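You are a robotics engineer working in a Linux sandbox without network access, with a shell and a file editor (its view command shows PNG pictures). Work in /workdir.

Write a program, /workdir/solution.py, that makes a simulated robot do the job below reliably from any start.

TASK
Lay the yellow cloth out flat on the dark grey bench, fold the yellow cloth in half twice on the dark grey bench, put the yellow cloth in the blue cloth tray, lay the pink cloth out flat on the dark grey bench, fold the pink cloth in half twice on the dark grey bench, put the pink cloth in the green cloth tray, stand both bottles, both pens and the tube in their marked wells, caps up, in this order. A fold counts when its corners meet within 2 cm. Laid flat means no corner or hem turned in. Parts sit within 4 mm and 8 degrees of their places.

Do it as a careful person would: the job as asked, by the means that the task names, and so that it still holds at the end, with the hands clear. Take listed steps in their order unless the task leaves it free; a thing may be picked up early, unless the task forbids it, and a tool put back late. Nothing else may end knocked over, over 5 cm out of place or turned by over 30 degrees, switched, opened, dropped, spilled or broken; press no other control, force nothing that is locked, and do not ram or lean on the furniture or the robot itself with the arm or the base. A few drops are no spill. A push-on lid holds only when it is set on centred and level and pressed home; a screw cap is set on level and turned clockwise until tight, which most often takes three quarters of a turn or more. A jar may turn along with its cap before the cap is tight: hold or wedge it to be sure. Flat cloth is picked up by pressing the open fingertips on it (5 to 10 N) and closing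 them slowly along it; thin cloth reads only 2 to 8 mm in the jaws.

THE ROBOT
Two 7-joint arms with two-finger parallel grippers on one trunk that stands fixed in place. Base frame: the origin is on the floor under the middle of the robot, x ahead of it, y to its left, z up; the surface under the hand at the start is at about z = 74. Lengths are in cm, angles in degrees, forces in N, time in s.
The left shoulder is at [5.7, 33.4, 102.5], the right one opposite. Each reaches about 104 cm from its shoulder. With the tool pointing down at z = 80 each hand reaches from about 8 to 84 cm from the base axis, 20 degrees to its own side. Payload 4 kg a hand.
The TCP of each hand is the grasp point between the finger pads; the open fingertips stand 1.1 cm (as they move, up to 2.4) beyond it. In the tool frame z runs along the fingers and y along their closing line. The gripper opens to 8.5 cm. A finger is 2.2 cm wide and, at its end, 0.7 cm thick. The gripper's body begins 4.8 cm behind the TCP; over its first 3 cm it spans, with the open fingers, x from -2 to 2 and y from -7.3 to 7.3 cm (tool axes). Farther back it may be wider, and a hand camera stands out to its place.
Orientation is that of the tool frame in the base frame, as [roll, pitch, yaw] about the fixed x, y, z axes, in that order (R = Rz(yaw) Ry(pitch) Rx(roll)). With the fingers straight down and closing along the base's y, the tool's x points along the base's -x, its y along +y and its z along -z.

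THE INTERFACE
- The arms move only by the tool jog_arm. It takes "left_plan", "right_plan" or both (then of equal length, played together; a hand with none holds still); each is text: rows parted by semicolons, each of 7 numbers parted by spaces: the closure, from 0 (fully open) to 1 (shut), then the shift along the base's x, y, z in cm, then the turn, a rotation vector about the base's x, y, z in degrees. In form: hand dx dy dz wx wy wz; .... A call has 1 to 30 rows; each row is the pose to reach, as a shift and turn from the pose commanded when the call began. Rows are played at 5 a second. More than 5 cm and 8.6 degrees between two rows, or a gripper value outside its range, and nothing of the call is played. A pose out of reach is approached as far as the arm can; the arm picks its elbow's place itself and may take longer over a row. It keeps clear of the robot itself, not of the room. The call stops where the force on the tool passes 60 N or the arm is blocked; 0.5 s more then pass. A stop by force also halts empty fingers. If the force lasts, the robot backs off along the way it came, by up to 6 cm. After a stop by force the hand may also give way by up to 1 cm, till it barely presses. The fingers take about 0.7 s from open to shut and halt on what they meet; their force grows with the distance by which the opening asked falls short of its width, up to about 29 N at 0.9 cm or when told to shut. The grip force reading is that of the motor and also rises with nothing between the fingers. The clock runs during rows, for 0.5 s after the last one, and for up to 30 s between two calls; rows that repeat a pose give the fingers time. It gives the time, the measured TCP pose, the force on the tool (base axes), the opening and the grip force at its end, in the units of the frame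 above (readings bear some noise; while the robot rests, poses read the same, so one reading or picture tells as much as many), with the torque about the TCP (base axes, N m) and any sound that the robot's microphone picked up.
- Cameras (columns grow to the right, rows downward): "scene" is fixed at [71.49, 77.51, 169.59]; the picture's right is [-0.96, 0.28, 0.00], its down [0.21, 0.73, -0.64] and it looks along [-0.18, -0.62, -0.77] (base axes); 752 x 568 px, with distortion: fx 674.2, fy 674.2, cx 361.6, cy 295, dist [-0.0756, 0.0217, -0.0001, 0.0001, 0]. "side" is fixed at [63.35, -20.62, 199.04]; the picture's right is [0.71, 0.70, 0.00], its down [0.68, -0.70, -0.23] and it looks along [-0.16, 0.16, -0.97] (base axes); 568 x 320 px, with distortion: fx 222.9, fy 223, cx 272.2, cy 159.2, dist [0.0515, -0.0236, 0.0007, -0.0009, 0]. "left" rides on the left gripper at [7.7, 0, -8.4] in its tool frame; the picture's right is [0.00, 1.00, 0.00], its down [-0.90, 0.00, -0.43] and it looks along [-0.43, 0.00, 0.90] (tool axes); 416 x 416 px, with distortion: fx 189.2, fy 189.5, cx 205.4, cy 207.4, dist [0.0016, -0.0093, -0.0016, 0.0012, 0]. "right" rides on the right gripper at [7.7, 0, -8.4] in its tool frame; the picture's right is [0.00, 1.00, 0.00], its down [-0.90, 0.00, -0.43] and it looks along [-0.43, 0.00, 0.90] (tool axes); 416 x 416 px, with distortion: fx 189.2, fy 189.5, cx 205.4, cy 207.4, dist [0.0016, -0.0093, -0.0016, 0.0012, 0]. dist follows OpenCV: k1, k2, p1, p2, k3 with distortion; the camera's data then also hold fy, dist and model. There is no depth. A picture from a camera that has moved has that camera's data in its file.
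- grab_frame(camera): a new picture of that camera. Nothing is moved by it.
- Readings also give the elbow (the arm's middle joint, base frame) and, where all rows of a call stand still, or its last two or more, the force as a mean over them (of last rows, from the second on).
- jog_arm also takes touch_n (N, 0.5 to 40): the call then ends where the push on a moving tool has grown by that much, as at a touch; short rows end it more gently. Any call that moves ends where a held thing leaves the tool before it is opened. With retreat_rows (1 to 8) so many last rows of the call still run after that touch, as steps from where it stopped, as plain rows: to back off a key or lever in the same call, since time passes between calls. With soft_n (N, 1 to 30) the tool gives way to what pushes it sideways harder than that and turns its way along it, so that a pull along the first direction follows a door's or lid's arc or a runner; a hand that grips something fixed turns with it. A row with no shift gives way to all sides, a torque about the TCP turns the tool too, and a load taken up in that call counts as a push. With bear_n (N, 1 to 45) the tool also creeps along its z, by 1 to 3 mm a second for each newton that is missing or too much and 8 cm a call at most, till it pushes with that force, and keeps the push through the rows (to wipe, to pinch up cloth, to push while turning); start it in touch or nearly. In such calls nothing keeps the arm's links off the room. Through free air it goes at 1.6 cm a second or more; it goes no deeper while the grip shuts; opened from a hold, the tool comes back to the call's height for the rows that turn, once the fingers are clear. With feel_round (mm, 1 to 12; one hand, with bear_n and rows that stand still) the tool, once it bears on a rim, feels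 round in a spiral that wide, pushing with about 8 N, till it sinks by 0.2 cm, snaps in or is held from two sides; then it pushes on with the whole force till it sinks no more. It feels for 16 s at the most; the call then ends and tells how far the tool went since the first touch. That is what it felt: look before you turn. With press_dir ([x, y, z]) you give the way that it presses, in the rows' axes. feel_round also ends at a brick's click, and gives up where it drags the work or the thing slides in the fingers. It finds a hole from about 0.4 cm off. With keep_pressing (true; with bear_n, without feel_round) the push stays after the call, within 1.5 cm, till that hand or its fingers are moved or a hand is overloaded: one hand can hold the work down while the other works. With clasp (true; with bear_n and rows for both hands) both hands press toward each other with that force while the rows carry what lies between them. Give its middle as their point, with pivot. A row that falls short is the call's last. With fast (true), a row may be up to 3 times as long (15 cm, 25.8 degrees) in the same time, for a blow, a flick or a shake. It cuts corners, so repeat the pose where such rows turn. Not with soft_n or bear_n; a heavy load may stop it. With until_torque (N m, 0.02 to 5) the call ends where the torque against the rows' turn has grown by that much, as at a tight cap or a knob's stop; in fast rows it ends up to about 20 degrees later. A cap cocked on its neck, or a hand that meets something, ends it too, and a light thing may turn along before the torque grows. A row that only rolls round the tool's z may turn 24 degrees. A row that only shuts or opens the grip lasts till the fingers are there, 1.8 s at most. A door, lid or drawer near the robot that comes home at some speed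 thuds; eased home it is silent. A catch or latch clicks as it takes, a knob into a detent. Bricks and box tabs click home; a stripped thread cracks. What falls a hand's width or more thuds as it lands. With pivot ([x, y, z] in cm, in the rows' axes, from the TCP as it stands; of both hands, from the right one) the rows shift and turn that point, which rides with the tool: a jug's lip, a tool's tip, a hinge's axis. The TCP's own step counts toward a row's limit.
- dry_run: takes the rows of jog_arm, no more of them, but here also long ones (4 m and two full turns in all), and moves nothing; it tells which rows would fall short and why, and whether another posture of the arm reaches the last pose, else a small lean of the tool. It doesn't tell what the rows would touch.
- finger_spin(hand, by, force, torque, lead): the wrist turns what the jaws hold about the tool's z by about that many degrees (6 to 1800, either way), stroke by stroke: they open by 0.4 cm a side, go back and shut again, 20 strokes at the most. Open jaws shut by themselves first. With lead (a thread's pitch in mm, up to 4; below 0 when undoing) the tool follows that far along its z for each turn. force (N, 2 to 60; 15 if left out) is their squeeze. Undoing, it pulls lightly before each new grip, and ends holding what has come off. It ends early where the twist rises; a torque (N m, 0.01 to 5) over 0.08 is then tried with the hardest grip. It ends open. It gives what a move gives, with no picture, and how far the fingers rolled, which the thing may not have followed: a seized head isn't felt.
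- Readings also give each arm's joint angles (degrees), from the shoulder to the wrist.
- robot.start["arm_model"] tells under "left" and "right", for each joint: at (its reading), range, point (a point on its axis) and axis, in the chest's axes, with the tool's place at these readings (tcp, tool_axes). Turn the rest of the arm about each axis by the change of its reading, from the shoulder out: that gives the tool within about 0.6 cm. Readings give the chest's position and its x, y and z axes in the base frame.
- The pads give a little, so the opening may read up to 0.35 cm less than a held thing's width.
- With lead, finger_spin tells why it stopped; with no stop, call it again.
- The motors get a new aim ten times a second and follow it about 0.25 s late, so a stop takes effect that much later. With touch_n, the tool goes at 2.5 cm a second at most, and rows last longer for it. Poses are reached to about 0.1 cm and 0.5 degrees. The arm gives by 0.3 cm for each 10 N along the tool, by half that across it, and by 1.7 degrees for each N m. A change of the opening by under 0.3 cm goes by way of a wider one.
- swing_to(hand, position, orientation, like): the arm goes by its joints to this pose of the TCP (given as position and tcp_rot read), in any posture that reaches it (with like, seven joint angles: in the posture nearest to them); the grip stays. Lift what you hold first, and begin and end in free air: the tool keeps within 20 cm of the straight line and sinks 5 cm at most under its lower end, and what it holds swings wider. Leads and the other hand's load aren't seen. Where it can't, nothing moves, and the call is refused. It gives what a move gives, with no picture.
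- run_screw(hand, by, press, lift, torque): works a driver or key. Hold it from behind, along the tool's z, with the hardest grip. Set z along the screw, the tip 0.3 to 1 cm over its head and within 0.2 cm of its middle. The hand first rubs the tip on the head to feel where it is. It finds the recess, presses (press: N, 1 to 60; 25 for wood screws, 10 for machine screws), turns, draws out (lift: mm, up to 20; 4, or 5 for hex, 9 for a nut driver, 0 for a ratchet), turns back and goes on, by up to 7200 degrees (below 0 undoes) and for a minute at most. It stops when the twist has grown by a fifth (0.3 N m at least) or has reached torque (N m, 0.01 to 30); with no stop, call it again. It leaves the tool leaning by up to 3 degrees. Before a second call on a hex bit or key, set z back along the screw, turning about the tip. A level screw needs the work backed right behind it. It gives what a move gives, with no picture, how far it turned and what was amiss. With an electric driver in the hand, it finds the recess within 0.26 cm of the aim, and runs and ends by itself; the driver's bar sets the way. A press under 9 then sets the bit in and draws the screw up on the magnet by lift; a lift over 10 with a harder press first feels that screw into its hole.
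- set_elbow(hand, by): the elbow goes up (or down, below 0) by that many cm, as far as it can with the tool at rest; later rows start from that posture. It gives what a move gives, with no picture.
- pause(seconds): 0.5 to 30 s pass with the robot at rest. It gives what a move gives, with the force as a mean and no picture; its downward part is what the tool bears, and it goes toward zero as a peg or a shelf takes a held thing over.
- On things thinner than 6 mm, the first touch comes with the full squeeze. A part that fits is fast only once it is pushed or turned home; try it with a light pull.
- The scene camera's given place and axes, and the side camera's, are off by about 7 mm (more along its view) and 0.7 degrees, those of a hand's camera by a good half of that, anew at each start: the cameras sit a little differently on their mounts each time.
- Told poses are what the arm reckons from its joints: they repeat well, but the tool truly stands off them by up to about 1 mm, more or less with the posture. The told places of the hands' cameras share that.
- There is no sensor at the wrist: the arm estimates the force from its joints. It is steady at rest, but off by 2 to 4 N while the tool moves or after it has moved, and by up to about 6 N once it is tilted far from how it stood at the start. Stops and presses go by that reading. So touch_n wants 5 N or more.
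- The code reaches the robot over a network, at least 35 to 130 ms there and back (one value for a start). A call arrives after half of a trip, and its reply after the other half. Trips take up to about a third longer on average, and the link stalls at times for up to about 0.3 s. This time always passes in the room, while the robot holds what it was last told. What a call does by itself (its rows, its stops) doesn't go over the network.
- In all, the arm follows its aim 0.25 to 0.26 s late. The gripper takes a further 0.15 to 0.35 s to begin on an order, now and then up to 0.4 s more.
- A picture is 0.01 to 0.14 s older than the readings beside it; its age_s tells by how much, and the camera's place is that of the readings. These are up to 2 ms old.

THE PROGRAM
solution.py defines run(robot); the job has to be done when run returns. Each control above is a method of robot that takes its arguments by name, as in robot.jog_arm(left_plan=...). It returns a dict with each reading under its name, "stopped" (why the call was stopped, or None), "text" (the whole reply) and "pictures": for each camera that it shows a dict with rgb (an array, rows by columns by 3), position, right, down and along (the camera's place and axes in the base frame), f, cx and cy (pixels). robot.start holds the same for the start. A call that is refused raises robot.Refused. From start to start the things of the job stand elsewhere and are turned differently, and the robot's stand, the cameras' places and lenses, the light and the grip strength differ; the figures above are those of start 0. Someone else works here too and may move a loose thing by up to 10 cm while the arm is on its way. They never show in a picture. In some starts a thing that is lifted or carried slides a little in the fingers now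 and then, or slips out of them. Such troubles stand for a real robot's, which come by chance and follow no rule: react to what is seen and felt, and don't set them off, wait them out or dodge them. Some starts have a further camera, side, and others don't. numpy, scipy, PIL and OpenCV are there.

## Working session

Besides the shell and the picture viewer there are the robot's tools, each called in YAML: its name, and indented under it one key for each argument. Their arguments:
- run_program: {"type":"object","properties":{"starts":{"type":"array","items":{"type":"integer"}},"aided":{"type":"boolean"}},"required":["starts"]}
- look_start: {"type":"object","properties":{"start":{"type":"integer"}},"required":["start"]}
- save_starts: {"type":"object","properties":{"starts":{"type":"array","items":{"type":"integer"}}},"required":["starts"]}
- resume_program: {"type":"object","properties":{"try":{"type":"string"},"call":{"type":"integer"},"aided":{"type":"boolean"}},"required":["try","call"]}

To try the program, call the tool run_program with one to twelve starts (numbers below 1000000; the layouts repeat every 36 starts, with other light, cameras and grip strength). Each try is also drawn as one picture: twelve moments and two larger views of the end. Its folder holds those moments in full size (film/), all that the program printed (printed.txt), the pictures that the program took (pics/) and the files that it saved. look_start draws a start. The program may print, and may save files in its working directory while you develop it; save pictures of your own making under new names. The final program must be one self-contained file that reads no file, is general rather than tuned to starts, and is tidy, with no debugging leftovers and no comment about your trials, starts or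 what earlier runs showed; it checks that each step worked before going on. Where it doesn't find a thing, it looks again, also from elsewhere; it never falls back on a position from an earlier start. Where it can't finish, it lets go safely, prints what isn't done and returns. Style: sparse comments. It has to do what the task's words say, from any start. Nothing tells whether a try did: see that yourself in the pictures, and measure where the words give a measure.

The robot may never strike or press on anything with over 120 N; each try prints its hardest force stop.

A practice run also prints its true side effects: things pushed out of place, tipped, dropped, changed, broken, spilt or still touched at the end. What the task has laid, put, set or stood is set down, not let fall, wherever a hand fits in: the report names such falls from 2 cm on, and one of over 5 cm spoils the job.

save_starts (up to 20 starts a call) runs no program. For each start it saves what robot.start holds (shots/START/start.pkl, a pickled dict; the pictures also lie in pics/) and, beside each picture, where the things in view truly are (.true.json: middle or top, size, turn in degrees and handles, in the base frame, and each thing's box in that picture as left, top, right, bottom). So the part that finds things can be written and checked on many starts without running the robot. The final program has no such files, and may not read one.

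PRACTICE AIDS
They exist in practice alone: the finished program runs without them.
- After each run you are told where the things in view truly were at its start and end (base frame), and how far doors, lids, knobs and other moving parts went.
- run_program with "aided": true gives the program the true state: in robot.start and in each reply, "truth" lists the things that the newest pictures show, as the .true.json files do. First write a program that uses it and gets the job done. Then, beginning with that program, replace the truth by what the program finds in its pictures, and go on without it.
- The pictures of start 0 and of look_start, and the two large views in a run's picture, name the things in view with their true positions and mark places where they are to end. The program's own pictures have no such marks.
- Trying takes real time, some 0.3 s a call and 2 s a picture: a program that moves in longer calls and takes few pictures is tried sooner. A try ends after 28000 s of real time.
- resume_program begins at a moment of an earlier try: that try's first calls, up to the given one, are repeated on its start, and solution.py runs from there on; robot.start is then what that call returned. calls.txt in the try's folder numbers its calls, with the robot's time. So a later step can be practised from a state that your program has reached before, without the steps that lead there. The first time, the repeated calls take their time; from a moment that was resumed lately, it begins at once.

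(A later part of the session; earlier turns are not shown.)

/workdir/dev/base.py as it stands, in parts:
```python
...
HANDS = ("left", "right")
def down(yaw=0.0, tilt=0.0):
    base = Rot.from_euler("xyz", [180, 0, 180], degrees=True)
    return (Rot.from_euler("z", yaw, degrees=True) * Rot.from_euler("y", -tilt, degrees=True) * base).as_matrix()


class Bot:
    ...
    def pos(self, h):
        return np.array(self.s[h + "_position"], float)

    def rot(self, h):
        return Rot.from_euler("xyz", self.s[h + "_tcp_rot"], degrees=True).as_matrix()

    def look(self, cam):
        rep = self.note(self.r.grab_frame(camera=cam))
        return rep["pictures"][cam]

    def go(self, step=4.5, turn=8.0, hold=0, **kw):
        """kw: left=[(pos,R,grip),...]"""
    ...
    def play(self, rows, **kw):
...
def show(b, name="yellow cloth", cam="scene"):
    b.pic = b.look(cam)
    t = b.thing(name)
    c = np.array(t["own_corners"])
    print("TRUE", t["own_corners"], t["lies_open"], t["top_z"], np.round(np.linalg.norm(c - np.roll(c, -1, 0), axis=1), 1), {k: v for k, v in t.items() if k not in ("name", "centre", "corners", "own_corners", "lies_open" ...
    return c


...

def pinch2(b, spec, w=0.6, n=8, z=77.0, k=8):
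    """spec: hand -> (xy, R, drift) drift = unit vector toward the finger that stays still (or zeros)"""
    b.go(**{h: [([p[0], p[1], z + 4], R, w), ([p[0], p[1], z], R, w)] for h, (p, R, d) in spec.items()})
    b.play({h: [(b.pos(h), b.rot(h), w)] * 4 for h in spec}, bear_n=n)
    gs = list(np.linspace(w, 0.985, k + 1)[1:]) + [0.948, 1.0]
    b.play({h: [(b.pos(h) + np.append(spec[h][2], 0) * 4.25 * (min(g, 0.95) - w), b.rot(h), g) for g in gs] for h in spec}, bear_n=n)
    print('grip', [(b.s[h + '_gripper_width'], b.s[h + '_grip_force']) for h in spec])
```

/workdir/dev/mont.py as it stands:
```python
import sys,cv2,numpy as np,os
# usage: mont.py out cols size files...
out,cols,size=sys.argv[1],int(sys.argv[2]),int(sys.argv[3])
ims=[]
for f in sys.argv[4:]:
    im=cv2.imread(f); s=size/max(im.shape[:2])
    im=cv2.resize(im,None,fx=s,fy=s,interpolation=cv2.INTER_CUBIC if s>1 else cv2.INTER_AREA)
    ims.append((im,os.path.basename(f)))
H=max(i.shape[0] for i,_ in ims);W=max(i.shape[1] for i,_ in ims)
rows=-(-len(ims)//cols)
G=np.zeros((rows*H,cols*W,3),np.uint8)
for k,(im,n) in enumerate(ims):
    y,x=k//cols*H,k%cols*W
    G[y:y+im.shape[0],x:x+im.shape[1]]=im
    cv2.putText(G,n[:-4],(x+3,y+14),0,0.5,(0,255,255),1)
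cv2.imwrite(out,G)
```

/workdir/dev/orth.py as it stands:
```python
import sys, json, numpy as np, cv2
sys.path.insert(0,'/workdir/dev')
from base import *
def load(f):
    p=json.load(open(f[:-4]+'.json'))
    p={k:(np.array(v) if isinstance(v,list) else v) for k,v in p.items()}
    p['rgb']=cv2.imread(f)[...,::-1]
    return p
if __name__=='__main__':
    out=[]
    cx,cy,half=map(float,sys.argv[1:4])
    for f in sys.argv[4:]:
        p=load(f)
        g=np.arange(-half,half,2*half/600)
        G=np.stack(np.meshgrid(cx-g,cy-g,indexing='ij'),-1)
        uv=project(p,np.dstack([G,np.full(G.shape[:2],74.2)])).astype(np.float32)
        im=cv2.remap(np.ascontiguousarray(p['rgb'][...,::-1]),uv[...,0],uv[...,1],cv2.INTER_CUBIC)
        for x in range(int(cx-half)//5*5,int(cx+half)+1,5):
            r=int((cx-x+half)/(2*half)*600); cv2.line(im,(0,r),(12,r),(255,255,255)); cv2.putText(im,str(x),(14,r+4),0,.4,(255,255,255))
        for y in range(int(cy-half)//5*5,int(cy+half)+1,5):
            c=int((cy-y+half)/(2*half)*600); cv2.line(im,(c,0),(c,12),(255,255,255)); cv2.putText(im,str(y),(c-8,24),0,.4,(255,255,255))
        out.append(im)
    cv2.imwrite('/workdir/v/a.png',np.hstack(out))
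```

View /workdir/v/a.png

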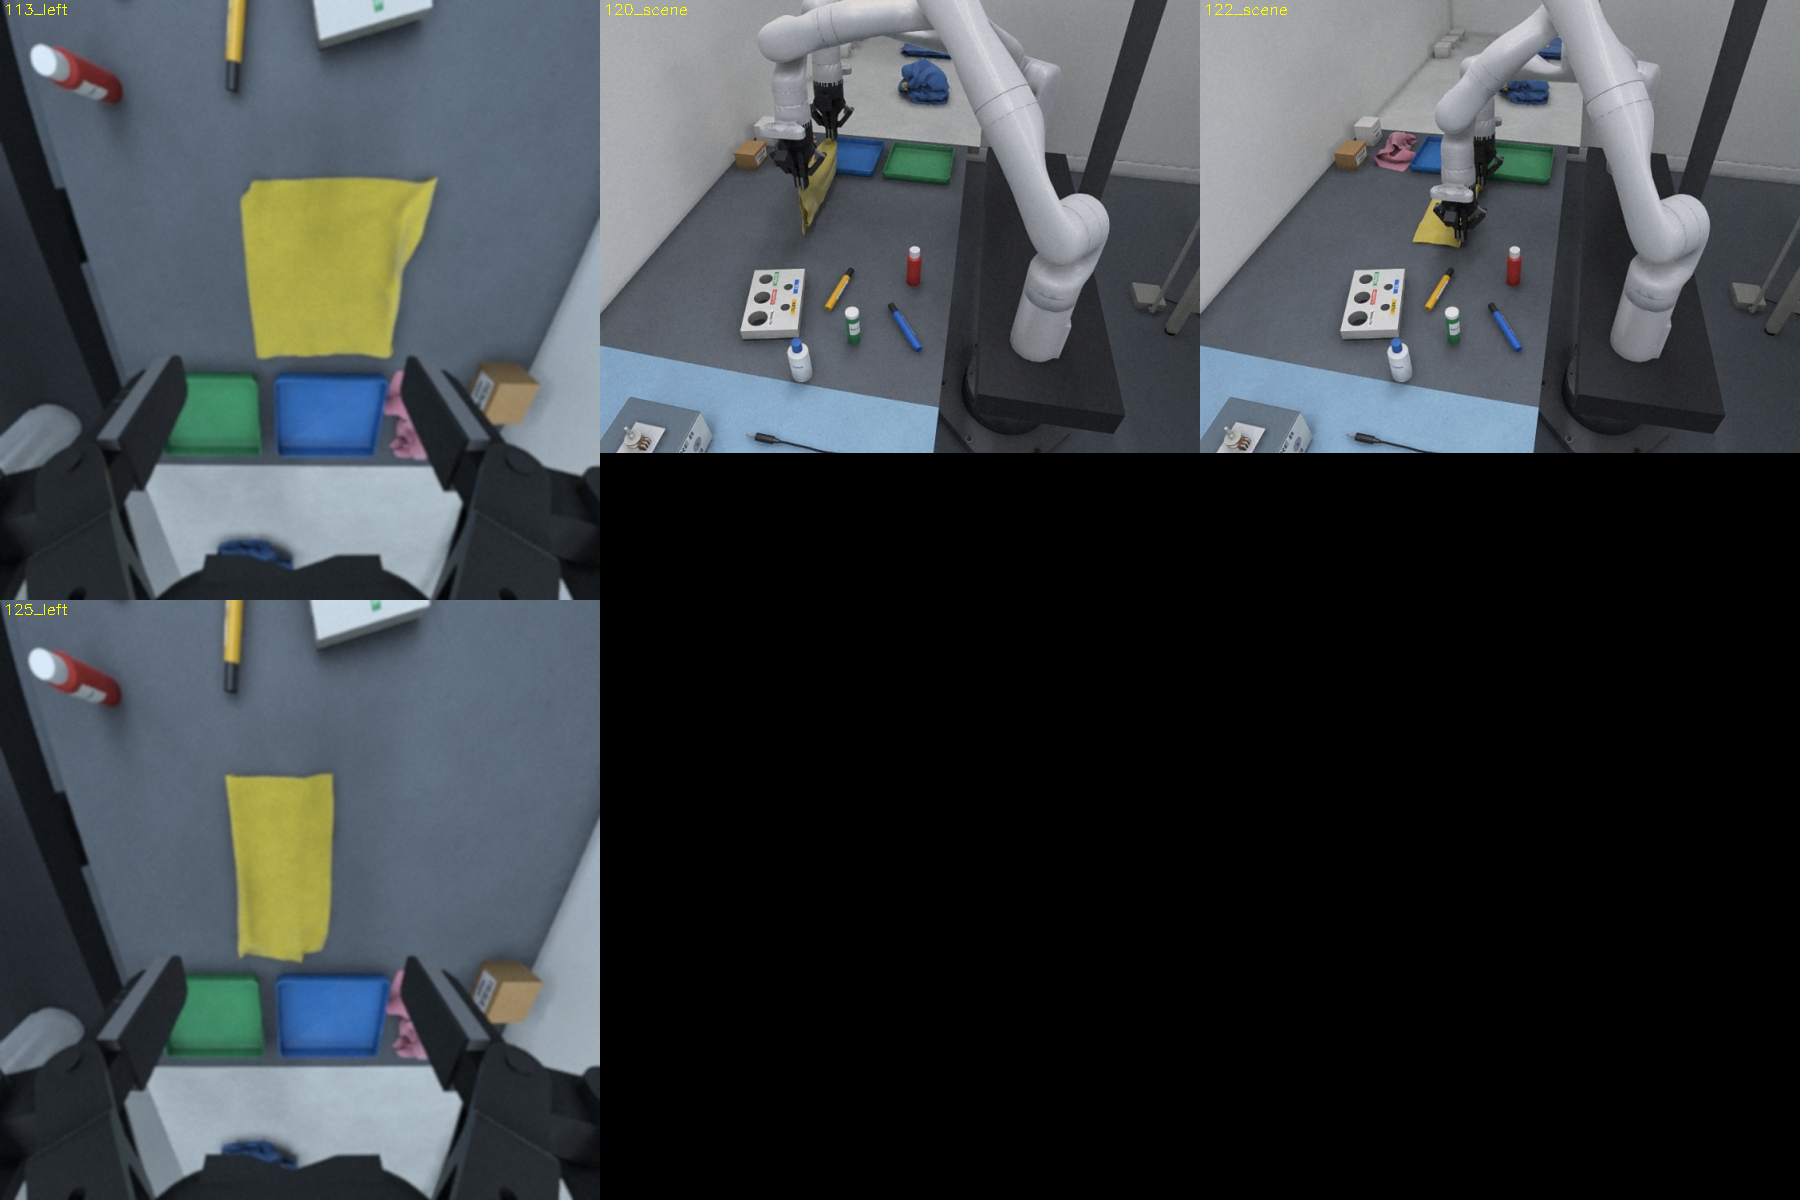

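```bash
cd /workdir
for r in 006 007 008 009 010 011 012 013 014 015; do echo == $r; grep -h TRUE runs/${r}_start1/printed.txt | cut -c1-170; done; python dev/mont.py v/a.png 4 450 runs/014_start1/pics/*left.png runs/014_start1/pics/*right.png
```

```text
== 006
TRUE [[49.8, 13.5, 74.1], [53.0, 6.2, 74.1], [65.7, 11.9, 74.1], [58.2, 19.6, 74.1]] 0.31 80.7 [ 8.  13.9 10.7 10.4] {}
TRUE [[49.6, 14.0, 74.1], [52.8, 6.1, 74.1], [66.1, 10.8, 74.1], [59.4, 20.4, 74.1]] 0.33 80.3 [ 8.5 14.1 11.7 11.7] {}
TRUE [[62.3, 6.1, 102.0], [60.1, 4.5, 100.0], [67.0, 2.3, 81.0], [67.5, 13.0, 83.3]] 0.12 106.9 [ 3.4 20.3 11.  20.6] {}
TRUE [[62.5, 11.0, 102.2], [60.0, 9.3, 100.4], [67.1, 7.2, 81.3], [68.3, 18.2, 83.7]] 0.13 107.2 [ 3.5 20.5 11.3 20.7] {}
== 007
TRUE [[70.0, 1.3, 77.9], [68.5, -12.2, 74.1], [49.8, -8.2, 74.1], [51.9, 5.8, 74.1]] 0.47 77.9 [14.1 19.1 14.2 19. ] {}
TRUE [[69.3, 1.0, 77.6], [68.5, -12.3, 74.1], [49.3, -9.2, 74.1], [51.5, 5.2, 74.1]] 0.47 77.6 [13.8 19.4 14.6 18.6] {}
== 008
== 009
TRUE [[64.7, -2.5, 77.5], [69.0, -14.9, 74.1], [49.4, -18.1, 78.4], [46.5, -3.4, 74.1]] 0.49 79.1 [13.6 20.3 15.6 18.5] {}
TRUE [[62.3, -15.6, 74.3], [62.4, -18.6, 77.6], [55.7, -14.9, 98.9], [56.4, -6.9, 83.9]] 0.13 100.4 [ 4.5 22.6 17.  14.2] {}
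TRUE [[69.0, -17.7, 78.6], [67.0, -19.0, 84.6], [60.9, -16.0, 106.4], [64.4, -9.3, 90.4]] 0.11 107.9 [ 6.5 22.8 17.7 15.2] {}
TRUE [[69.1, -18.5, 78.0], [63.1, -18.6, 74.3], [38.5, -15.7, 75.6], [55.1, -6.9, 74.2]] 0.33 78.3 [ 7.  24.8 18.8 18.6] {}
TRUE [[69.1, -18.5, 78.0], [63.1, -18.6, 74.3], [38.8, -17.1, 75.3], [55.1, -6.9, 74.1]] 0.34 78.3 [ 7.  24.4 19.3 18.6] {}
== 010
== 011
== 012
== 013
== 014
TRUE [[60.9, 2.5, 80.2], [64.3, -11.8, 85.3], [60.8, -10.5, 106.2], [60.1, 5.9, 105.0]] 0.15 108.2 [15.6 21.2 16.5 25. ] {}
TRUE [[59.9, 2.6, 80.2], [61.9, -10.9, 85.9], [60.5, -10.2, 106.4], [60.2, 5.9, 104.8]] 0.13 108.4 [14.8 20.6 16.2 24.8] {}
TRUE [[58.7, 10.8, 74.1], [64.6, -9.4, 74.1], [38.6, -10.1, 75.7], [37.9, 5.7, 74.7]] 0.69 76.9 [21.  26.1 15.8 21.4] {}
TRUE [[58.3, 11.4, 74.1], [64.6, -9.4, 74.1], [38.8, -11.1, 75.0], [36.8, 4.4, 77.1]] 0.71 77.1 [21.7 25.9 15.8 22.8] {}
== 015
TRUE [[51.8, 6.2, 98.3], [50.4, -10.6, 101.8], [43.4, -12.7, 81.4], [40.9, 12.4, 82.8]] 0.26 104.7 [17.2 21.7 25.3 19.9] {}
TRUE [[51.8, 6.1, 98.2], [50.4, -10.5, 101.8], [44.5, -12.4, 81.2], [43.7, 12.8, 82.3]] 0.21 104.6 [17.  21.5 25.2 19.1] {}
TRUE [[65.8, 4.0, 74.1], [64.7, -11.1, 74.1], [40.1, -13.6, 74.1], [43.2, 12.5, 74.1]] 0.82 76.9 [15.1 24.7 26.3 24.1] {}
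TRUE [[65.8, 4.2, 74.2], [65.8, -12.5, 74.1], [40.2, -13.6, 74.1], [43.2, 12.5, 74.1]] 0.85 76.9 [16.7 25.6 26.3 24.1] {}[ WARN:0@0.021] global loadsave.cpp:275 findDecoder imread_('runs/014_start1/pics/*right.png'): can't open/read file: check file path/integrity
Traceback (most recent call last):
  File "/workdir/dev/mont.py", line 6, in <module>
    im=cv2.imread(f); s=size/max(im.shape[:2])
                                 ^^^^^^^^
AttributeError: 'NoneType' object has no attribute 'shape'
```

View /workdir/v/a.png

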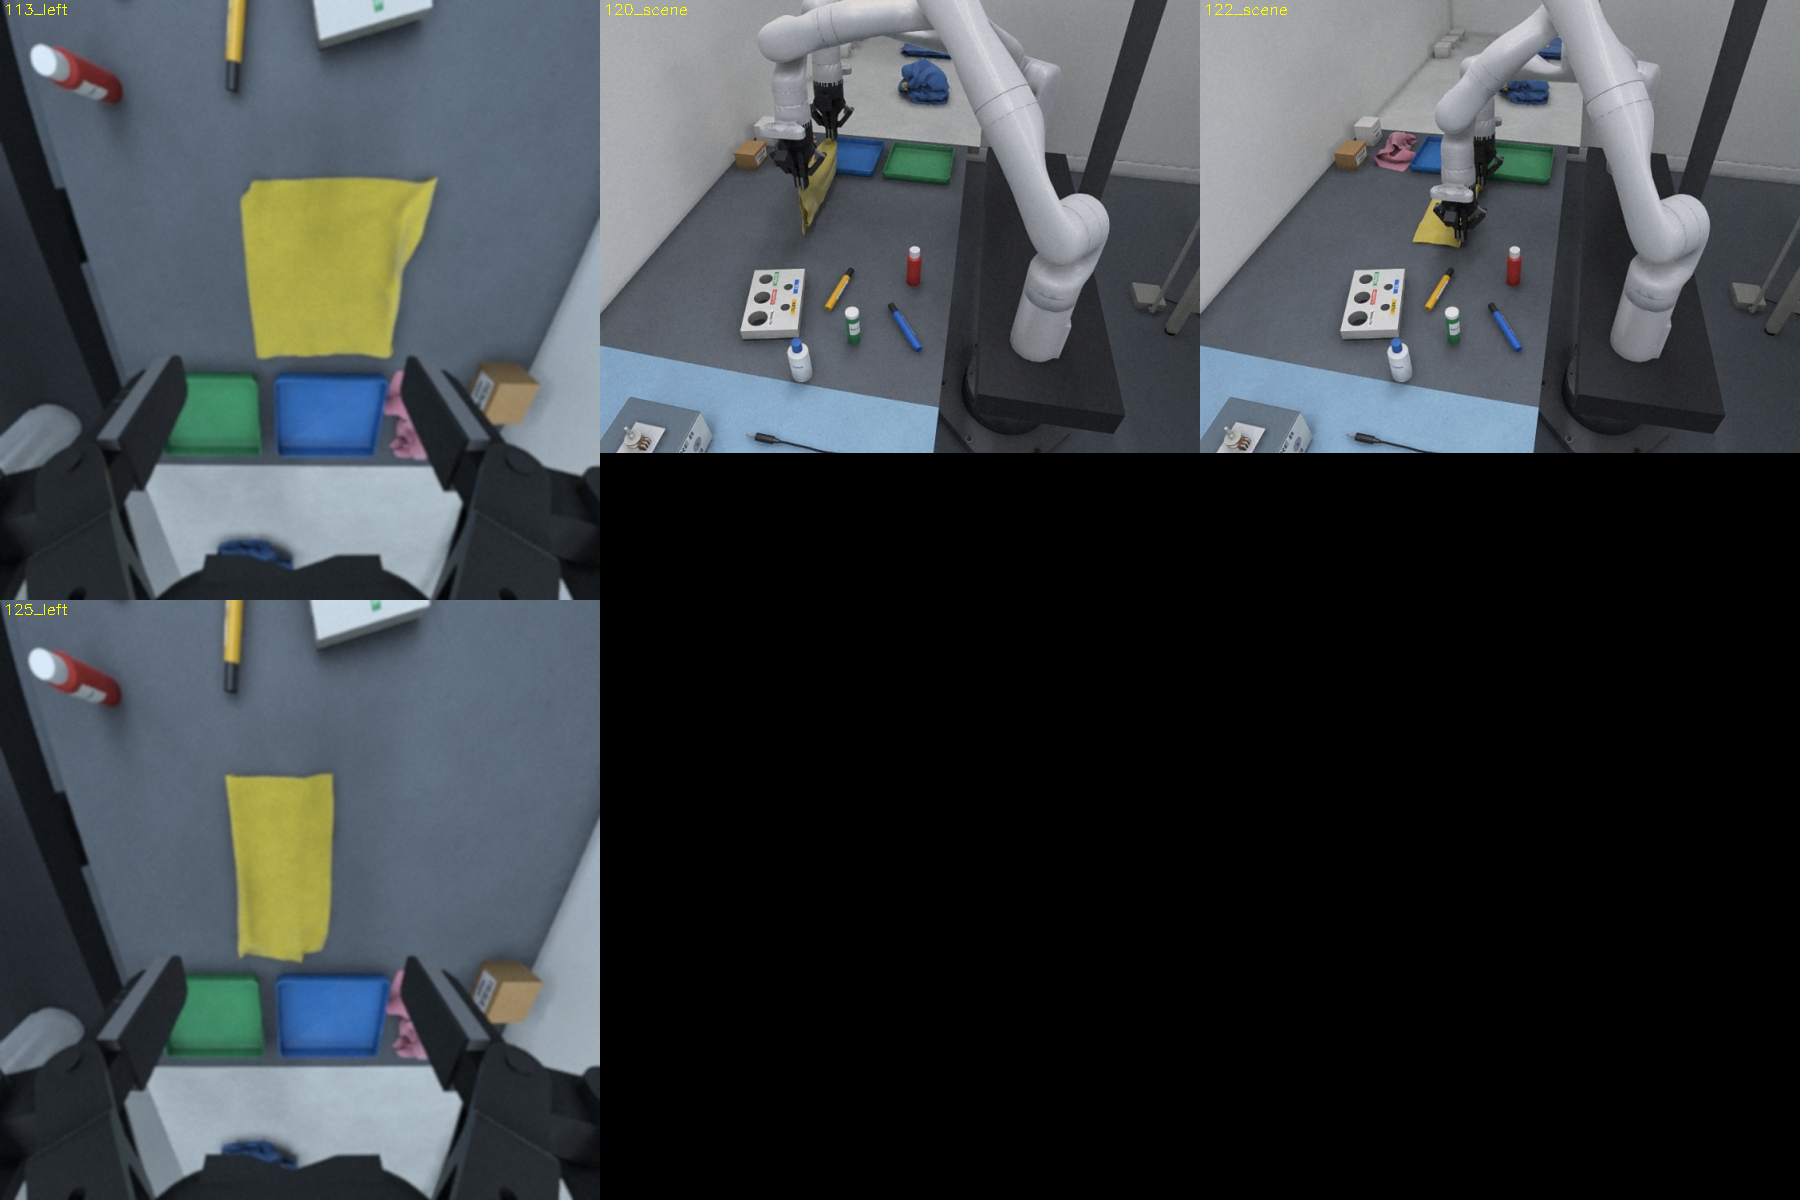

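```bash
cd /workdir && ls runs/014_start1/pics runs/006_start1/pics; python dev/orth.py 52 2 19 $(ls runs/014_start1/pics/*left.png | tail -1) runs/015_start1/pics/071_left.png runs/020_start1/pics/092_left.png
```

```text
runs/006_start1/pics:
000_left.json
000_left.png
000_right.json
000_right.png
000_scene.json
000_scene.png
000_side.json
000_side.png
007_right.json
007_right.png
013_left.json
013_left.png
018_scene.json
018_scene.png
020_scene.json
020_scene.png
021_left.json
021_left.png

runs/014_start1/pics:
046_scene.json
046_scene.png
048_scene.json
048_scene.png
049_left.json
049_left.png
051_scene.json
051_scene.png
055_left.json
055_left.png
```

View /workdir/v/a.png

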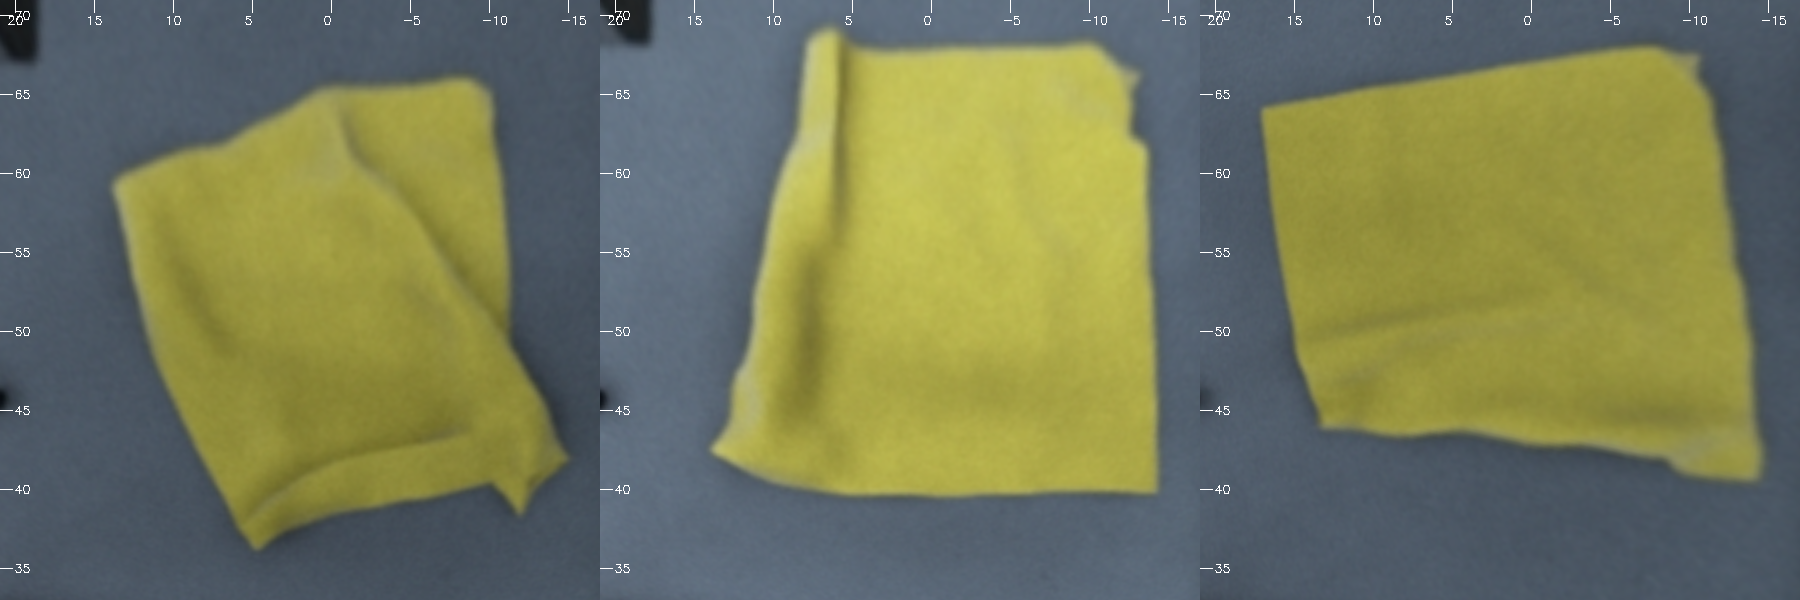

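```bash
cd /workdir && python - <<'EOF'
s=open('/workdir/dev/base.py').read()
s=s.replace("""    b.go(**{h: [([p[0], p[1], z + 4], R, w), ([p[0], p[1], z], R, w)] for h, (p, R, d) in spec.items()})
    b.play({h: [(b.pos(h), b.rot(h), w)] * 4 for h in spec}, bear_n=n)""","""    z = z or 76.45 + (w - 0.3) * 1.4
    b.go(**{h: [([p[0], p[1], z + 4], R, w), ([p[0], p[1], z], R, w)] for h, (p, R, d) in spec.items()})
    b.play({h: [(b.pos(h), b.rot(h), w)] * 5 for h in spec}, bear_n=n)""").replace("n=8, z=77.0, k=8","n=8, z=None, k=8")
open('/workdir/dev/base.py','w').write(s)
EOF
cat > dev/e16.py <<'EOF'


def run(robot):
    global VERB
    VERB = False
    b = Bot(robot)
    b.grip = {"left": 0.0, "right": 0.0}
    c = np.array([45.6, 11.5]); d = np.array([1, -1]) / 2 ** .5
    b.go(left=([50, 8, 90], down(225), None))
    pinch2(b, {"left": (c + 8.5 * d, down(225), np.zeros(2))}, w=0.3)
    p = b.pos("left")
    b.go(left=(p + [0, 0, 12], None, None), hold=3)
    show(b, cam="left"); print(b.pos("left"))
    p = b.pos("left"); R = b.rot("left")
    for amp in ([0, 0, 7], [6, -6, 0]):
        b.play({"left": [(p + np.array(amp) * (i // 2 % 2), R, 1.0) for i in range(2, 14)]}, fast=True)
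        show(b, cam="left"); print(b.pos("left"))
        b.go(left=(p, None, None))
    b.go(left=(p + [-3, 3, -10], None, None))
    b.go(left=(None, None, 0.3), hold=2)
    b.go(left=([46, 6, 88], None, None))
    show(b, cam="left")
EOF
cat dev/base.py dev/e16.py > solution.py
```

```text
(no output)
```

resume_program:
  try: "runs/024_start1"
  call: 78
  aided: true

```text
start 1: the program ran to its end; ended at 194 s after 16 calls; force stops 0; side effects: none; picture: runs/027_start1/film.png
truly, at the start (base frame, cm): yellow cloth middle [59.3, 11.5, 75.8], its own corners [[49.8, 13.5, 74.1], [53.0, 6.2, 74.1], [65.7, 11.9, 74.1], [58.2, 19.6, 74.1]], 31% lying open; dark grey bench top [58.8, 2.0, 74.0], turned -90.0 degrees; blue cloth tray top [59.3, -29.5, 74.4], turned -90.0 degrees; pink cloth middle [59.9, -9.4, 75.6], its own corners [[51.3, -13.9, 74.1], [58.2, -11.3, 74.1], [70.6, -13.4, 74.1], [59.1, -13.7, 74.9]], 30% lying open; green cloth tray top [36.8, -29.5, 74.4], turned -90.0 degrees; kit block middle [58.5, 33.6, 75.5], turned -76.0 degrees; alcohol bottle middle [47.9, 48.0, 78.7], turned 178.0 degrees; cleaner bottle middle [31.6, 20.6, 78.7], turned 7.0 degrees; swab tube middle [40.6, 38.6, 78.1], turned -144.0 degrees; flux pen middle [46.7, 26.4, 74.8], turned -9.0 degrees; oil pen middle [31.5, 34.1, 74.8], turned 36.0 degrees; green cloth tray middle [36.8, -29.5, 75.2], turned -90.0 degrees; blue cloth tray middle [59.3, -29.5, 75.2], turned -90.0 degrees
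truly, at the end (base frame, cm): yellow cloth middle [52.5, 4.5, 75.6], its own corners [[53.0, 9.9, 74.1], [57.0, -4.1, 74.1], [45.0, 5.1, 74.4], [49.1, 8.1, 74.7]], 39% lying open; dark grey bench top [58.8, 2.0, 74.0], turned -90.0 degrees; blue cloth tray top [59.3, -29.5, 74.4], turned -90.0 degrees; pink cloth middle [76.6, -30.5, 75.8], its own corners [[71.1, -19.5, 74.1], [75.5, -35.7, 74.1], [72.7, -39.2, 74.1], [73.1, -30.4, 76.2]], 26% lying open; green cloth tray top [36.8, -29.5, 74.4], turned -90.0 degrees; kit block middle [58.5, 33.6, 75.5], turned -76.0 degrees; alcohol bottle middle [47.9, 48.0, 78.7], turned 178.0 degrees; cleaner bottle middle [31.6, 20.6, 78.7], turned 7.0 degrees; swab tube middle [40.6, 38.6, 78.1], turned -144.0 degrees; flux pen middle [46.7, 26.4, 74.8], turned -9.0 degrees; oil pen middle [31.5, 34.1, 74.8], turned 36.0 degrees; green cloth tray middle [36.8, -29.5, 75.2], turned -90.0 degrees; blue cloth tray middle [59.3, -29.5, 75.2], turned -90.0 degrees
grip [(0.24, 26.9)]
TRUE [[62.1, 17.2, 74.1], [61.6, -8.2, 74.1], [40.6, -5.4, 74.1], [51.1, 5.9, 80.4]] 0.57 86.8 [25.4 21.2 16.7 17. ] {}
[51.56  5.43 88.11]
TRUE [[52.9, 9.7, 74.1], [57.2, -3.5, 74.1], [45.2, 4.7, 74.4], [51.5, 5.5, 80.5]] 0.3 86.8 [13.9 14.5  8.8  7.8] {}
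[51.58  5.47 88.14]
TRUE [[52.6, 10.4, 74.1], [57.0, -4.1, 74.1], [47.1, 5.6, 75.3], [51.4, 5.6, 80.5]] 0.31 86.9 [15.2 13.9  6.7  8.1] {}
[51.48  5.41 88.16]
TRUE [[53.0, 9.9, 74.1], [57.0, -4.1, 74.1], [45.0, 5.1, 74.4], [49.1, 8.1, 74.7]] 0.39 79.9 [14.6 15.1  5.1  4.3] {}
```

```bash
cd /workdir; python dev/mont.py v/a.png 4 420 $(ls runs/027_start1/pics/*.png | tail -4)
```

```text
(no output)
```

View /workdir/v/a.png

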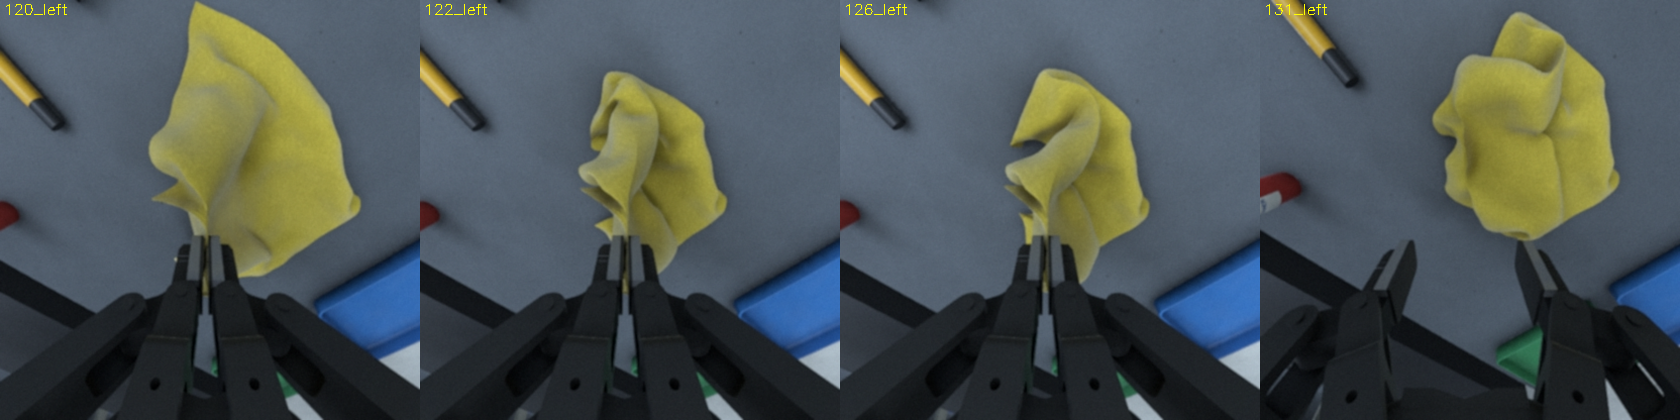

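```bash
cd /workdir && cat > dev/e16.py <<'EOF'


def run(robot):
    global VERB
    VERB = False
    b = Bot(robot)
    b.grip = {"left": 0.0, "right": 0.0}
    d = np.array([1, -1]) / 2 ** .5
    z0 = np.zeros(2)

    def peek():
        p = b.pos("left")
        b.go(left=[([p[0], p[1], 80], None, None), ([46, 7, 80], down(270), 0.0)], hold=4)
        return show(b, cam="left")[3][:2]

    c = np.array([47.6, 9.5])
    b.go(left=([50, 8, 90], down(225), None))
    b.go(left=[([*(c - 0.8 * d), 80], None, 1.0), ([*(c - 0.8 * d), 76.8], None, 1.0)])
    p, R = b.pos("left"), b.rot("left")
    b.play({"left": [(p, R, 1.0)] * 4}, bear_n=6)
    p = b.pos("left")
    b.play({"left": [(p + [np.sin(t), 1 - np.cos(t), 0], R, 1.0) for t in np.linspace(0, 4 * np.pi, 20)]}, bear_n=6)
    c = peek()
    pinch2(b, {"left": (c + 1.4 * d, down(225), z0)}, w=0.42)
    b.look("left")
    b.go(left=(None, None, 0.5), hold=2)
    c = peek()
    pinch2(b, {"left": (c + 0.3 * d, down(135), z0)}, w=0.55)
    b.look("left")
    b.go(left=(None, None, 0.55), hold=2)
    c = peek()
EOF
cat dev/base.py dev/e16.py > solution.py
```

```text
(no output)
```

resume_program:
  try: "runs/024_start1"
  call: 78
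  aided: true

```text
start 1: the program ran to its end; ended at 211 s after 20 calls; force stops 0; side effects: none; picture: runs/028_start1/film.png
truly, at the start (base frame, cm): yellow cloth middle [59.3, 11.5, 75.8], its own corners [[49.8, 13.5, 74.1], [53.0, 6.2, 74.1], [65.7, 11.9, 74.1], [58.2, 19.6, 74.1]], 31% lying open; dark grey bench top [58.8, 2.0, 74.0], turned -90.0 degrees; blue cloth tray top [59.3, -29.5, 74.4], turned -90.0 degrees; pink cloth middle [59.9, -9.4, 75.6], its own corners [[51.3, -13.9, 74.1], [58.2, -11.3, 74.1], [70.6, -13.4, 74.1], [59.1, -13.7, 74.9]], 30% lying open; green cloth tray top [36.8, -29.5, 74.4], turned -90.0 degrees; kit block middle [58.5, 33.6, 75.5], turned -76.0 degrees; alcohol bottle middle [47.9, 48.0, 78.7], turned 178.0 degrees; cleaner bottle middle [31.6, 20.6, 78.7], turned 7.0 degrees; swab tube middle [40.6, 38.6, 78.1], turned -144.0 degrees; flux pen middle [46.7, 26.4, 74.8], turned -9.0 degrees; oil pen middle [31.5, 34.1, 74.8], turned 36.0 degrees; green cloth tray middle [36.8, -29.5, 75.2], turned -90.0 degrees; blue cloth tray middle [59.3, -29.5, 75.2], turned -90.0 degrees
truly, at the end (base frame, cm): yellow cloth middle [56.7, 0.6, 74.3], its own corners [[67.1, 14.2, 74.1], [65.3, -12.1, 74.1], [42.9, -12.8, 74.1], [47.2, 12.3, 74.1]], 88% lying open; dark grey bench top [58.8, 2.0, 74.0], turned -90.0 degrees; blue cloth tray top [59.3, -29.5, 74.4], turned -90.0 degrees; pink cloth middle [76.6, -30.5, 75.8], its own corners [[71.1, -19.5, 74.1], [75.5, -35.7, 74.1], [72.7, -39.2, 74.1], [73.1, -30.4, 76.2]], 26% lying open; green cloth tray top [36.8, -29.5, 74.4], turned -90.0 degrees; kit block middle [58.5, 33.6, 75.5], turned -76.0 degrees; alcohol bottle middle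 [47.9, 48.0, 78.7], turned 178.0 degrees; cleaner bottle middle [31.6, 20.6, 78.7], turned 7.0 degrees; swab tube middle [40.6, 38.6, 78.1], turned -144.0 degrees; flux pen middle [46.7, 26.4, 74.8], turned -9.0 degrees; oil pen middle [31.5, 34.1, 74.8], turned 36.0 degrees; green cloth tray middle [36.8, -29.5, 75.2], turned -90.0 degrees; blue cloth tray middle [59.3, -29.5, 75.2], turned -90.0 degrees
TRUE [[68.8, 12.6, 74.1], [66.8, -13.7, 74.1], [45.4, -15.2, 74.1], [46.9, 10.5, 74.1]] 0.86 76.0 [26.4 21.5 25.7 22. ] {}
grip [(0.29, 26.4)]
TRUE [[67.5, 13.7, 74.1], [65.9, -12.4, 74.1], [43.8, -13.9, 74.1], [47.6, 10.5, 74.5]] 0.87 75.8 [26.1 22.2 24.7 20.2] {}
grip [(0.24, 26.4)]
TRUE [[67.1, 14.2, 74.1], [65.3, -12.1, 74.1], [42.9, -12.8, 74.1], [47.2, 12.3, 74.1]] 0.88 75.7 [26.4 22.4 25.5 20. ] {}
```

```bash
cd /workdir; python dev/mont.py v/a.png 5 360 $(ls runs/028_start1/pics/*.png | tail -5)
```

```text
(no output)
```

View /workdir/v/a.png

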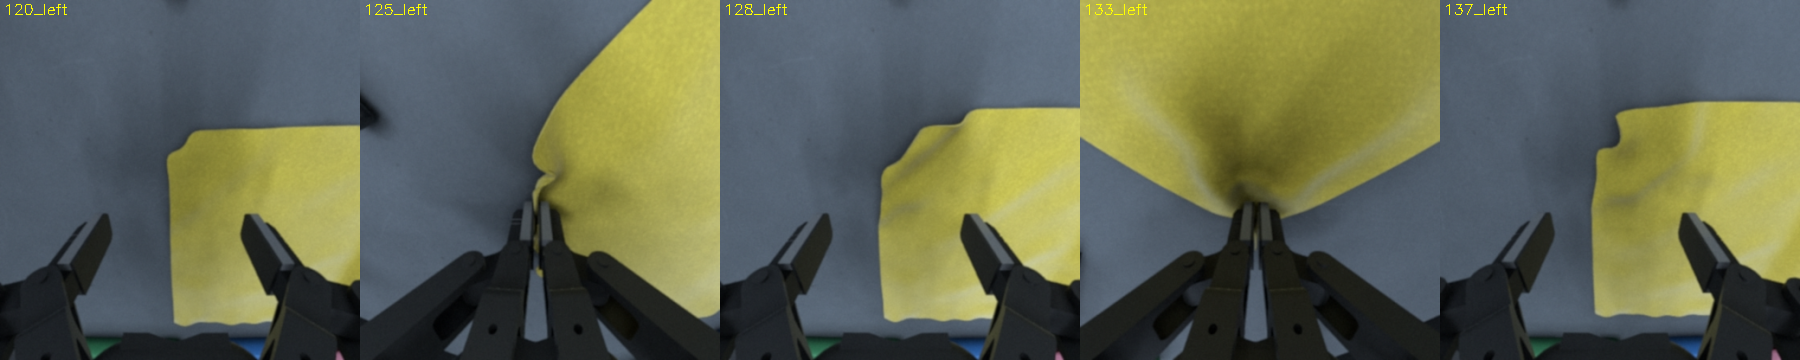

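```bash
cd /workdir && cat > dev/e17.py <<'EOF'


def run(robot):
    global VERB
    VERB = False
    b = Bot(robot)
    b.grip = {"left": 0.0, "right": 0.0}
    L, R = np.array([67.1, 14.2]), np.array([67.6, -13.6])
    u = (L - R) / np.linalg.norm(L - R); v = -np.array([u[1], -u[0]])
    b.go(left=([55, 20, 95], None, None), right=([55, -18, 95], None, None))
    w = 0.3
    pinch2(b, {"left": (L - 2.0 * u + 5 * v, down(275), v), "right": (R + 2.0 * u + 5 * v, down(-265), v)}, w=w, k=10)
    x, y = 50, -2
    b.go(left=[(b.pos("left") + [-3, -0.3, 8], None, None), ([x, y + 11.5, 106], down(270, 0), None)], right=[(b.pos("right") + [-3, 0.3, 8], None, None), ([x, y - 11.5, 106], down(-270, 0), None)], step=3.5, hold=3)
    show(b)
    robot.pause(seconds=6)
    show(b)
    pl, pr = b.pos("left"), b.pos("right")
    b.play({h: [(p + np.array([10, 0, 0]) * (i // 2 % 2), b.rot(h), 1.0) for i in range(2, 14)] for h, p in (("left", pl), ("right", pr))}, fast=True)
    show(b)
    yl, yr = y + 11.7, y - 11.7
    path = [(34, 104), (56, 81), (65, 80), (62, 76.8)]
    b.go(left=[([x, yl, z], None, None) for x, z in path], right=[([x, yr, z], None, None) for x, z in path], step=3)
    show(b)
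    b.play({h: [(b.pos(h), b.rot(h), 1.0)] * 3 for h in HANDS}, bear_n=5)
    b.play({h: [(b.pos(h) + [3.5 * t, 0, 0], b.rot(h), 1.0 - 0.55 * min(t, 1)) for t in np.linspace(0.1, 1.2, 12)] for h in HANDS}, bear_n=5)
    b.go(left=[(b.pos("left") + [0, 0, 6], None, None), ([53, 5, 105], None, 0.0)], right=[(b.pos("right") + [0, 0, 6], None, None), ([45, -32, 100], None, 0.0)])
    show(b, cam="left")
EOF
cat dev/base.py dev/e17.py > solution.py; tail -1 runs/028_start1/calls.txt
```

```text
98 210.8 s grab_frame
```

resume_program:
  try: "runs/028_start1"
  call: 98
  aided: true

```text
start 1: the program ran to its end; ended at 250 s after 16 calls; force stops 0; side effects: none; picture: runs/029_start1/film.png
truly, at the start (base frame, cm): yellow cloth middle [59.3, 11.5, 75.8], its own corners [[49.8, 13.5, 74.1], [53.0, 6.2, 74.1], [65.7, 11.9, 74.1], [58.2, 19.6, 74.1]], 31% lying open; dark grey bench top [58.8, 2.0, 74.0], turned -90.0 degrees; blue cloth tray top [59.3, -29.5, 74.4], turned -90.0 degrees; pink cloth middle [59.9, -9.4, 75.6], its own corners [[51.3, -13.9, 74.1], [58.2, -11.3, 74.1], [70.6, -13.4, 74.1], [59.1, -13.7, 74.9]], 30% lying open; green cloth tray top [36.8, -29.5, 74.4], turned -90.0 degrees; kit block middle [58.5, 33.6, 75.5], turned -76.0 degrees; alcohol bottle middle [47.9, 48.0, 78.7], turned 178.0 degrees; cleaner bottle middle [31.6, 20.6, 78.7], turned 7.0 degrees; swab tube middle [40.6, 38.6, 78.1], turned -144.0 degrees; flux pen middle [46.7, 26.4, 74.8], turned -9.0 degrees; oil pen middle [31.5, 34.1, 74.8], turned 36.0 degrees; green cloth tray middle [36.8, -29.5, 75.2], turned -90.0 degrees; blue cloth tray middle [59.3, -29.5, 75.2], turned -90.0 degrees
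truly, at the end (base frame, cm): yellow cloth middle [60.3, -1.8, 74.5], its own corners [[60.0, 10.2, 74.1], [70.3, -14.7, 74.1], [49.0, -15.7, 74.1], [51.5, 10.1, 74.1]], 72% lying open; dark grey bench top [58.8, 2.0, 74.0], turned -90.0 degrees; blue cloth tray top [59.3, -29.5, 74.4], turned -90.0 degrees; pink cloth middle [76.6, -30.5, 75.8], its own corners [[71.1, -19.5, 74.1], [75.5, -35.7, 74.1], [72.7, -39.2, 74.1], [73.1, -30.4, 76.2]], 26% lying open; green cloth tray top [36.8, -29.5, 74.4], turned -90.0 degrees; kit block middle [58.5, 33.6, 75.5], turned -76.0 degrees; alcohol bottle middle [47.9, 48.0, 78.7], turned 178.0 degrees; cleaner bottle middle [31.6, 20.6, 78.7], turned 7.0 degrees; swab tube middle [40.6, 38.6, 78.1], turned -144.0 degrees; flux pen middle [46.7, 26.4, 74.8], turned -9.0 degrees; oil pen middle [31.5, 34.1, 74.8], turned 36.0 degrees; green cloth tray middle [36.8, -29.5, 75.2], turned -90.0 degrees; blue cloth tray middle [59.3, -29.5, 75.2], turned -90.0 degrees
grip [(0.29, 26.9), (0.77, 23.1)]
TRUE [[49.9, 10.8, 97.1], [50.9, -14.4, 99.0], [50.8, -14.4, 86.0], [50.3, 11.7, 89.9]] 0.13 105.3 [25.3 13.  26.4  7.3] {}
TRUE [[49.8, 10.8, 97.1], [50.9, -14.4, 99.0], [50.3, -14.5, 86.0], [50.2, 11.7, 89.9]] 0.13 105.3 [25.3 13.  26.5  7.3] {}
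TRUE [[50.0, 10.8, 96.8], [50.8, -14.3, 98.9], [51.8, -14.4, 86.2], [51.1, 11.6, 89.9]] 0.12 105.3 [25.2 12.7 26.3  7. ] {}
TRUE [[57.9, 9.8, 74.1], [63.6, -15.0, 74.1], [48.7, -16.0, 74.1], [50.5, 9.6, 74.1]] 0.6 77.3 [25.4 14.9 25.7  7.4] {}
TRUE [[60.0, 10.2, 74.1], [70.3, -14.7, 74.1], [49.0, -15.7, 74.1], [51.5, 10.1, 74.1]] 0.72 77.1 [26.9 21.3 25.9  8.5] {}
```

```bash
cd /workdir; python dev/orth.py 55 -2 19 $(ls runs/029_start1/pics/*left.png | tail -1)
```

```text
(no output)
```

View /workdir/v/a.png

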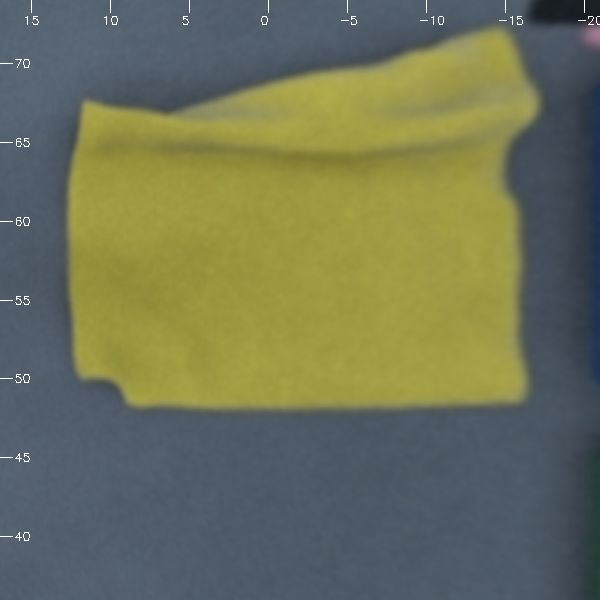

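```bash
cd /workdir
cat > dev/e14.py <<'EOF'


def run(robot):
    global VERB
    VERB = False
    b = Bot(robot)
    b.grip = {"left": 0.0, "right": 0.0}
    b.go(left=([47, 8, 79], down(270), 0.0)); b.look("left")
    b.go(left=[([46, 6, 84], down(225), 0.0), ([44, 11.5, 79], down(180), 0.0)]); b.look("left")
    b.go(left=[([46, 6, 84], down(180), 0.0), ([64, -9, 78.5], down(180), 0.0)]); b.look("left")
    b.go(left=[([66, -7, 78.5], down(90), 0.0)]); b.look("left")
EOF
cat dev/base.py dev/e14.py > solution.py
```

```text
(no output)
```

resume_program:
  try: "runs/020_start1"
  call: 66
  aided: true

```text
start 1: the program ran to its end; ended at 151 s after 8 calls; force stops 0; side effects: none; picture: runs/030_start1/film.png
truly, at the start (base frame, cm): yellow cloth middle [59.3, 11.5, 75.8], its own corners [[49.8, 13.5, 74.1], [53.0, 6.2, 74.1], [65.7, 11.9, 74.1], [58.2, 19.6, 74.1]], 31% lying open; dark grey bench top [58.8, 2.0, 74.0], turned -90.0 degrees; blue cloth tray top [59.3, -29.5, 74.4], turned -90.0 degrees; pink cloth middle [59.9, -9.4, 75.6], its own corners [[51.3, -13.9, 74.1], [58.2, -11.3, 74.1], [70.6, -13.4, 74.1], [59.1, -13.7, 74.9]], 30% lying open; green cloth tray top [36.8, -29.5, 74.4], turned -90.0 degrees; kit block middle [58.5, 33.6, 75.5], turned -76.0 degrees; alcohol bottle middle [47.9, 48.0, 78.7], turned 178.0 degrees; cleaner bottle middle [31.6, 20.6, 78.7], turned 7.0 degrees; swab tube middle [40.6, 38.6, 78.1], turned -144.0 degrees; flux pen middle [46.7, 26.4, 74.8], turned -9.0 degrees; oil pen middle [31.5, 34.1, 74.8], turned 36.0 degrees; green cloth tray middle [36.8, -29.5, 75.2], turned -90.0 degrees; blue cloth tray middle [59.3, -29.5, 75.2], turned -90.0 degrees
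truly, at the end (base frame, cm): yellow cloth middle [53.6, 1.0, 74.3], its own corners [[63.9, 16.5, 74.1], [67.3, -10.4, 74.1], [41.3, -14.0, 74.1], [48.3, 11.3, 75.2]], 83% lying open; dark grey bench top [58.8, 2.0, 74.0], turned -90.0 degrees; blue cloth tray top [59.3, -29.5, 74.4], turned -90.0 degrees; pink cloth middle [76.6, -30.5, 75.8], its own corners [[71.1, -19.5, 74.1], [75.5, -35.7, 74.1], [72.7, -39.2, 74.1], [73.1, -30.4, 76.2]], 26% lying open; green cloth tray top [36.8, -29.5, 74.4], turned -90.0 degrees; kit block middle [58.5, 33.6, 75.5], turned -76.0 degrees; alcohol bottle middle [47.9, 48.0, 78.7], turned 178.0 degrees; cleaner bottle middle [31.6, 20.6, 78.7], turned 7.0 degrees; swab tube middle [40.6, 38.6, 78.1], turned -144.0 degrees; flux pen middle [46.7, 26.4, 74.8], turned -9.0 degrees; oil pen middle [31.5, 34.1, 74.8], turned 36.0 degrees; blue cloth tray middle [59.3, -29.5, 75.2], turned -90.0 degrees; green cloth tray middle [36.8, -29.5, 75.2], turned -90.0 degrees; tissue box middle [88.3, -22.0, 76.7], turned -91.0 degrees; finger cot box middle [88.8, -37.0, 77.5], turned -90.0 degrees
```

```bash
cd /workdir; python - <<'EOF'
import cv2,glob,numpy as np
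fs=sorted(glob.glob('runs/030_start1/pics/*left.png'))[-4:]
cv2.imwrite('v/a.png',np.hstack([cv2.resize(cv2.imread(f)[90:270,120:300],None,fx=2.4,fy=2.4,interpolation=cv2.INTER_CUBIC) for f in fs]))
EOF
```

```text
(no output)
```

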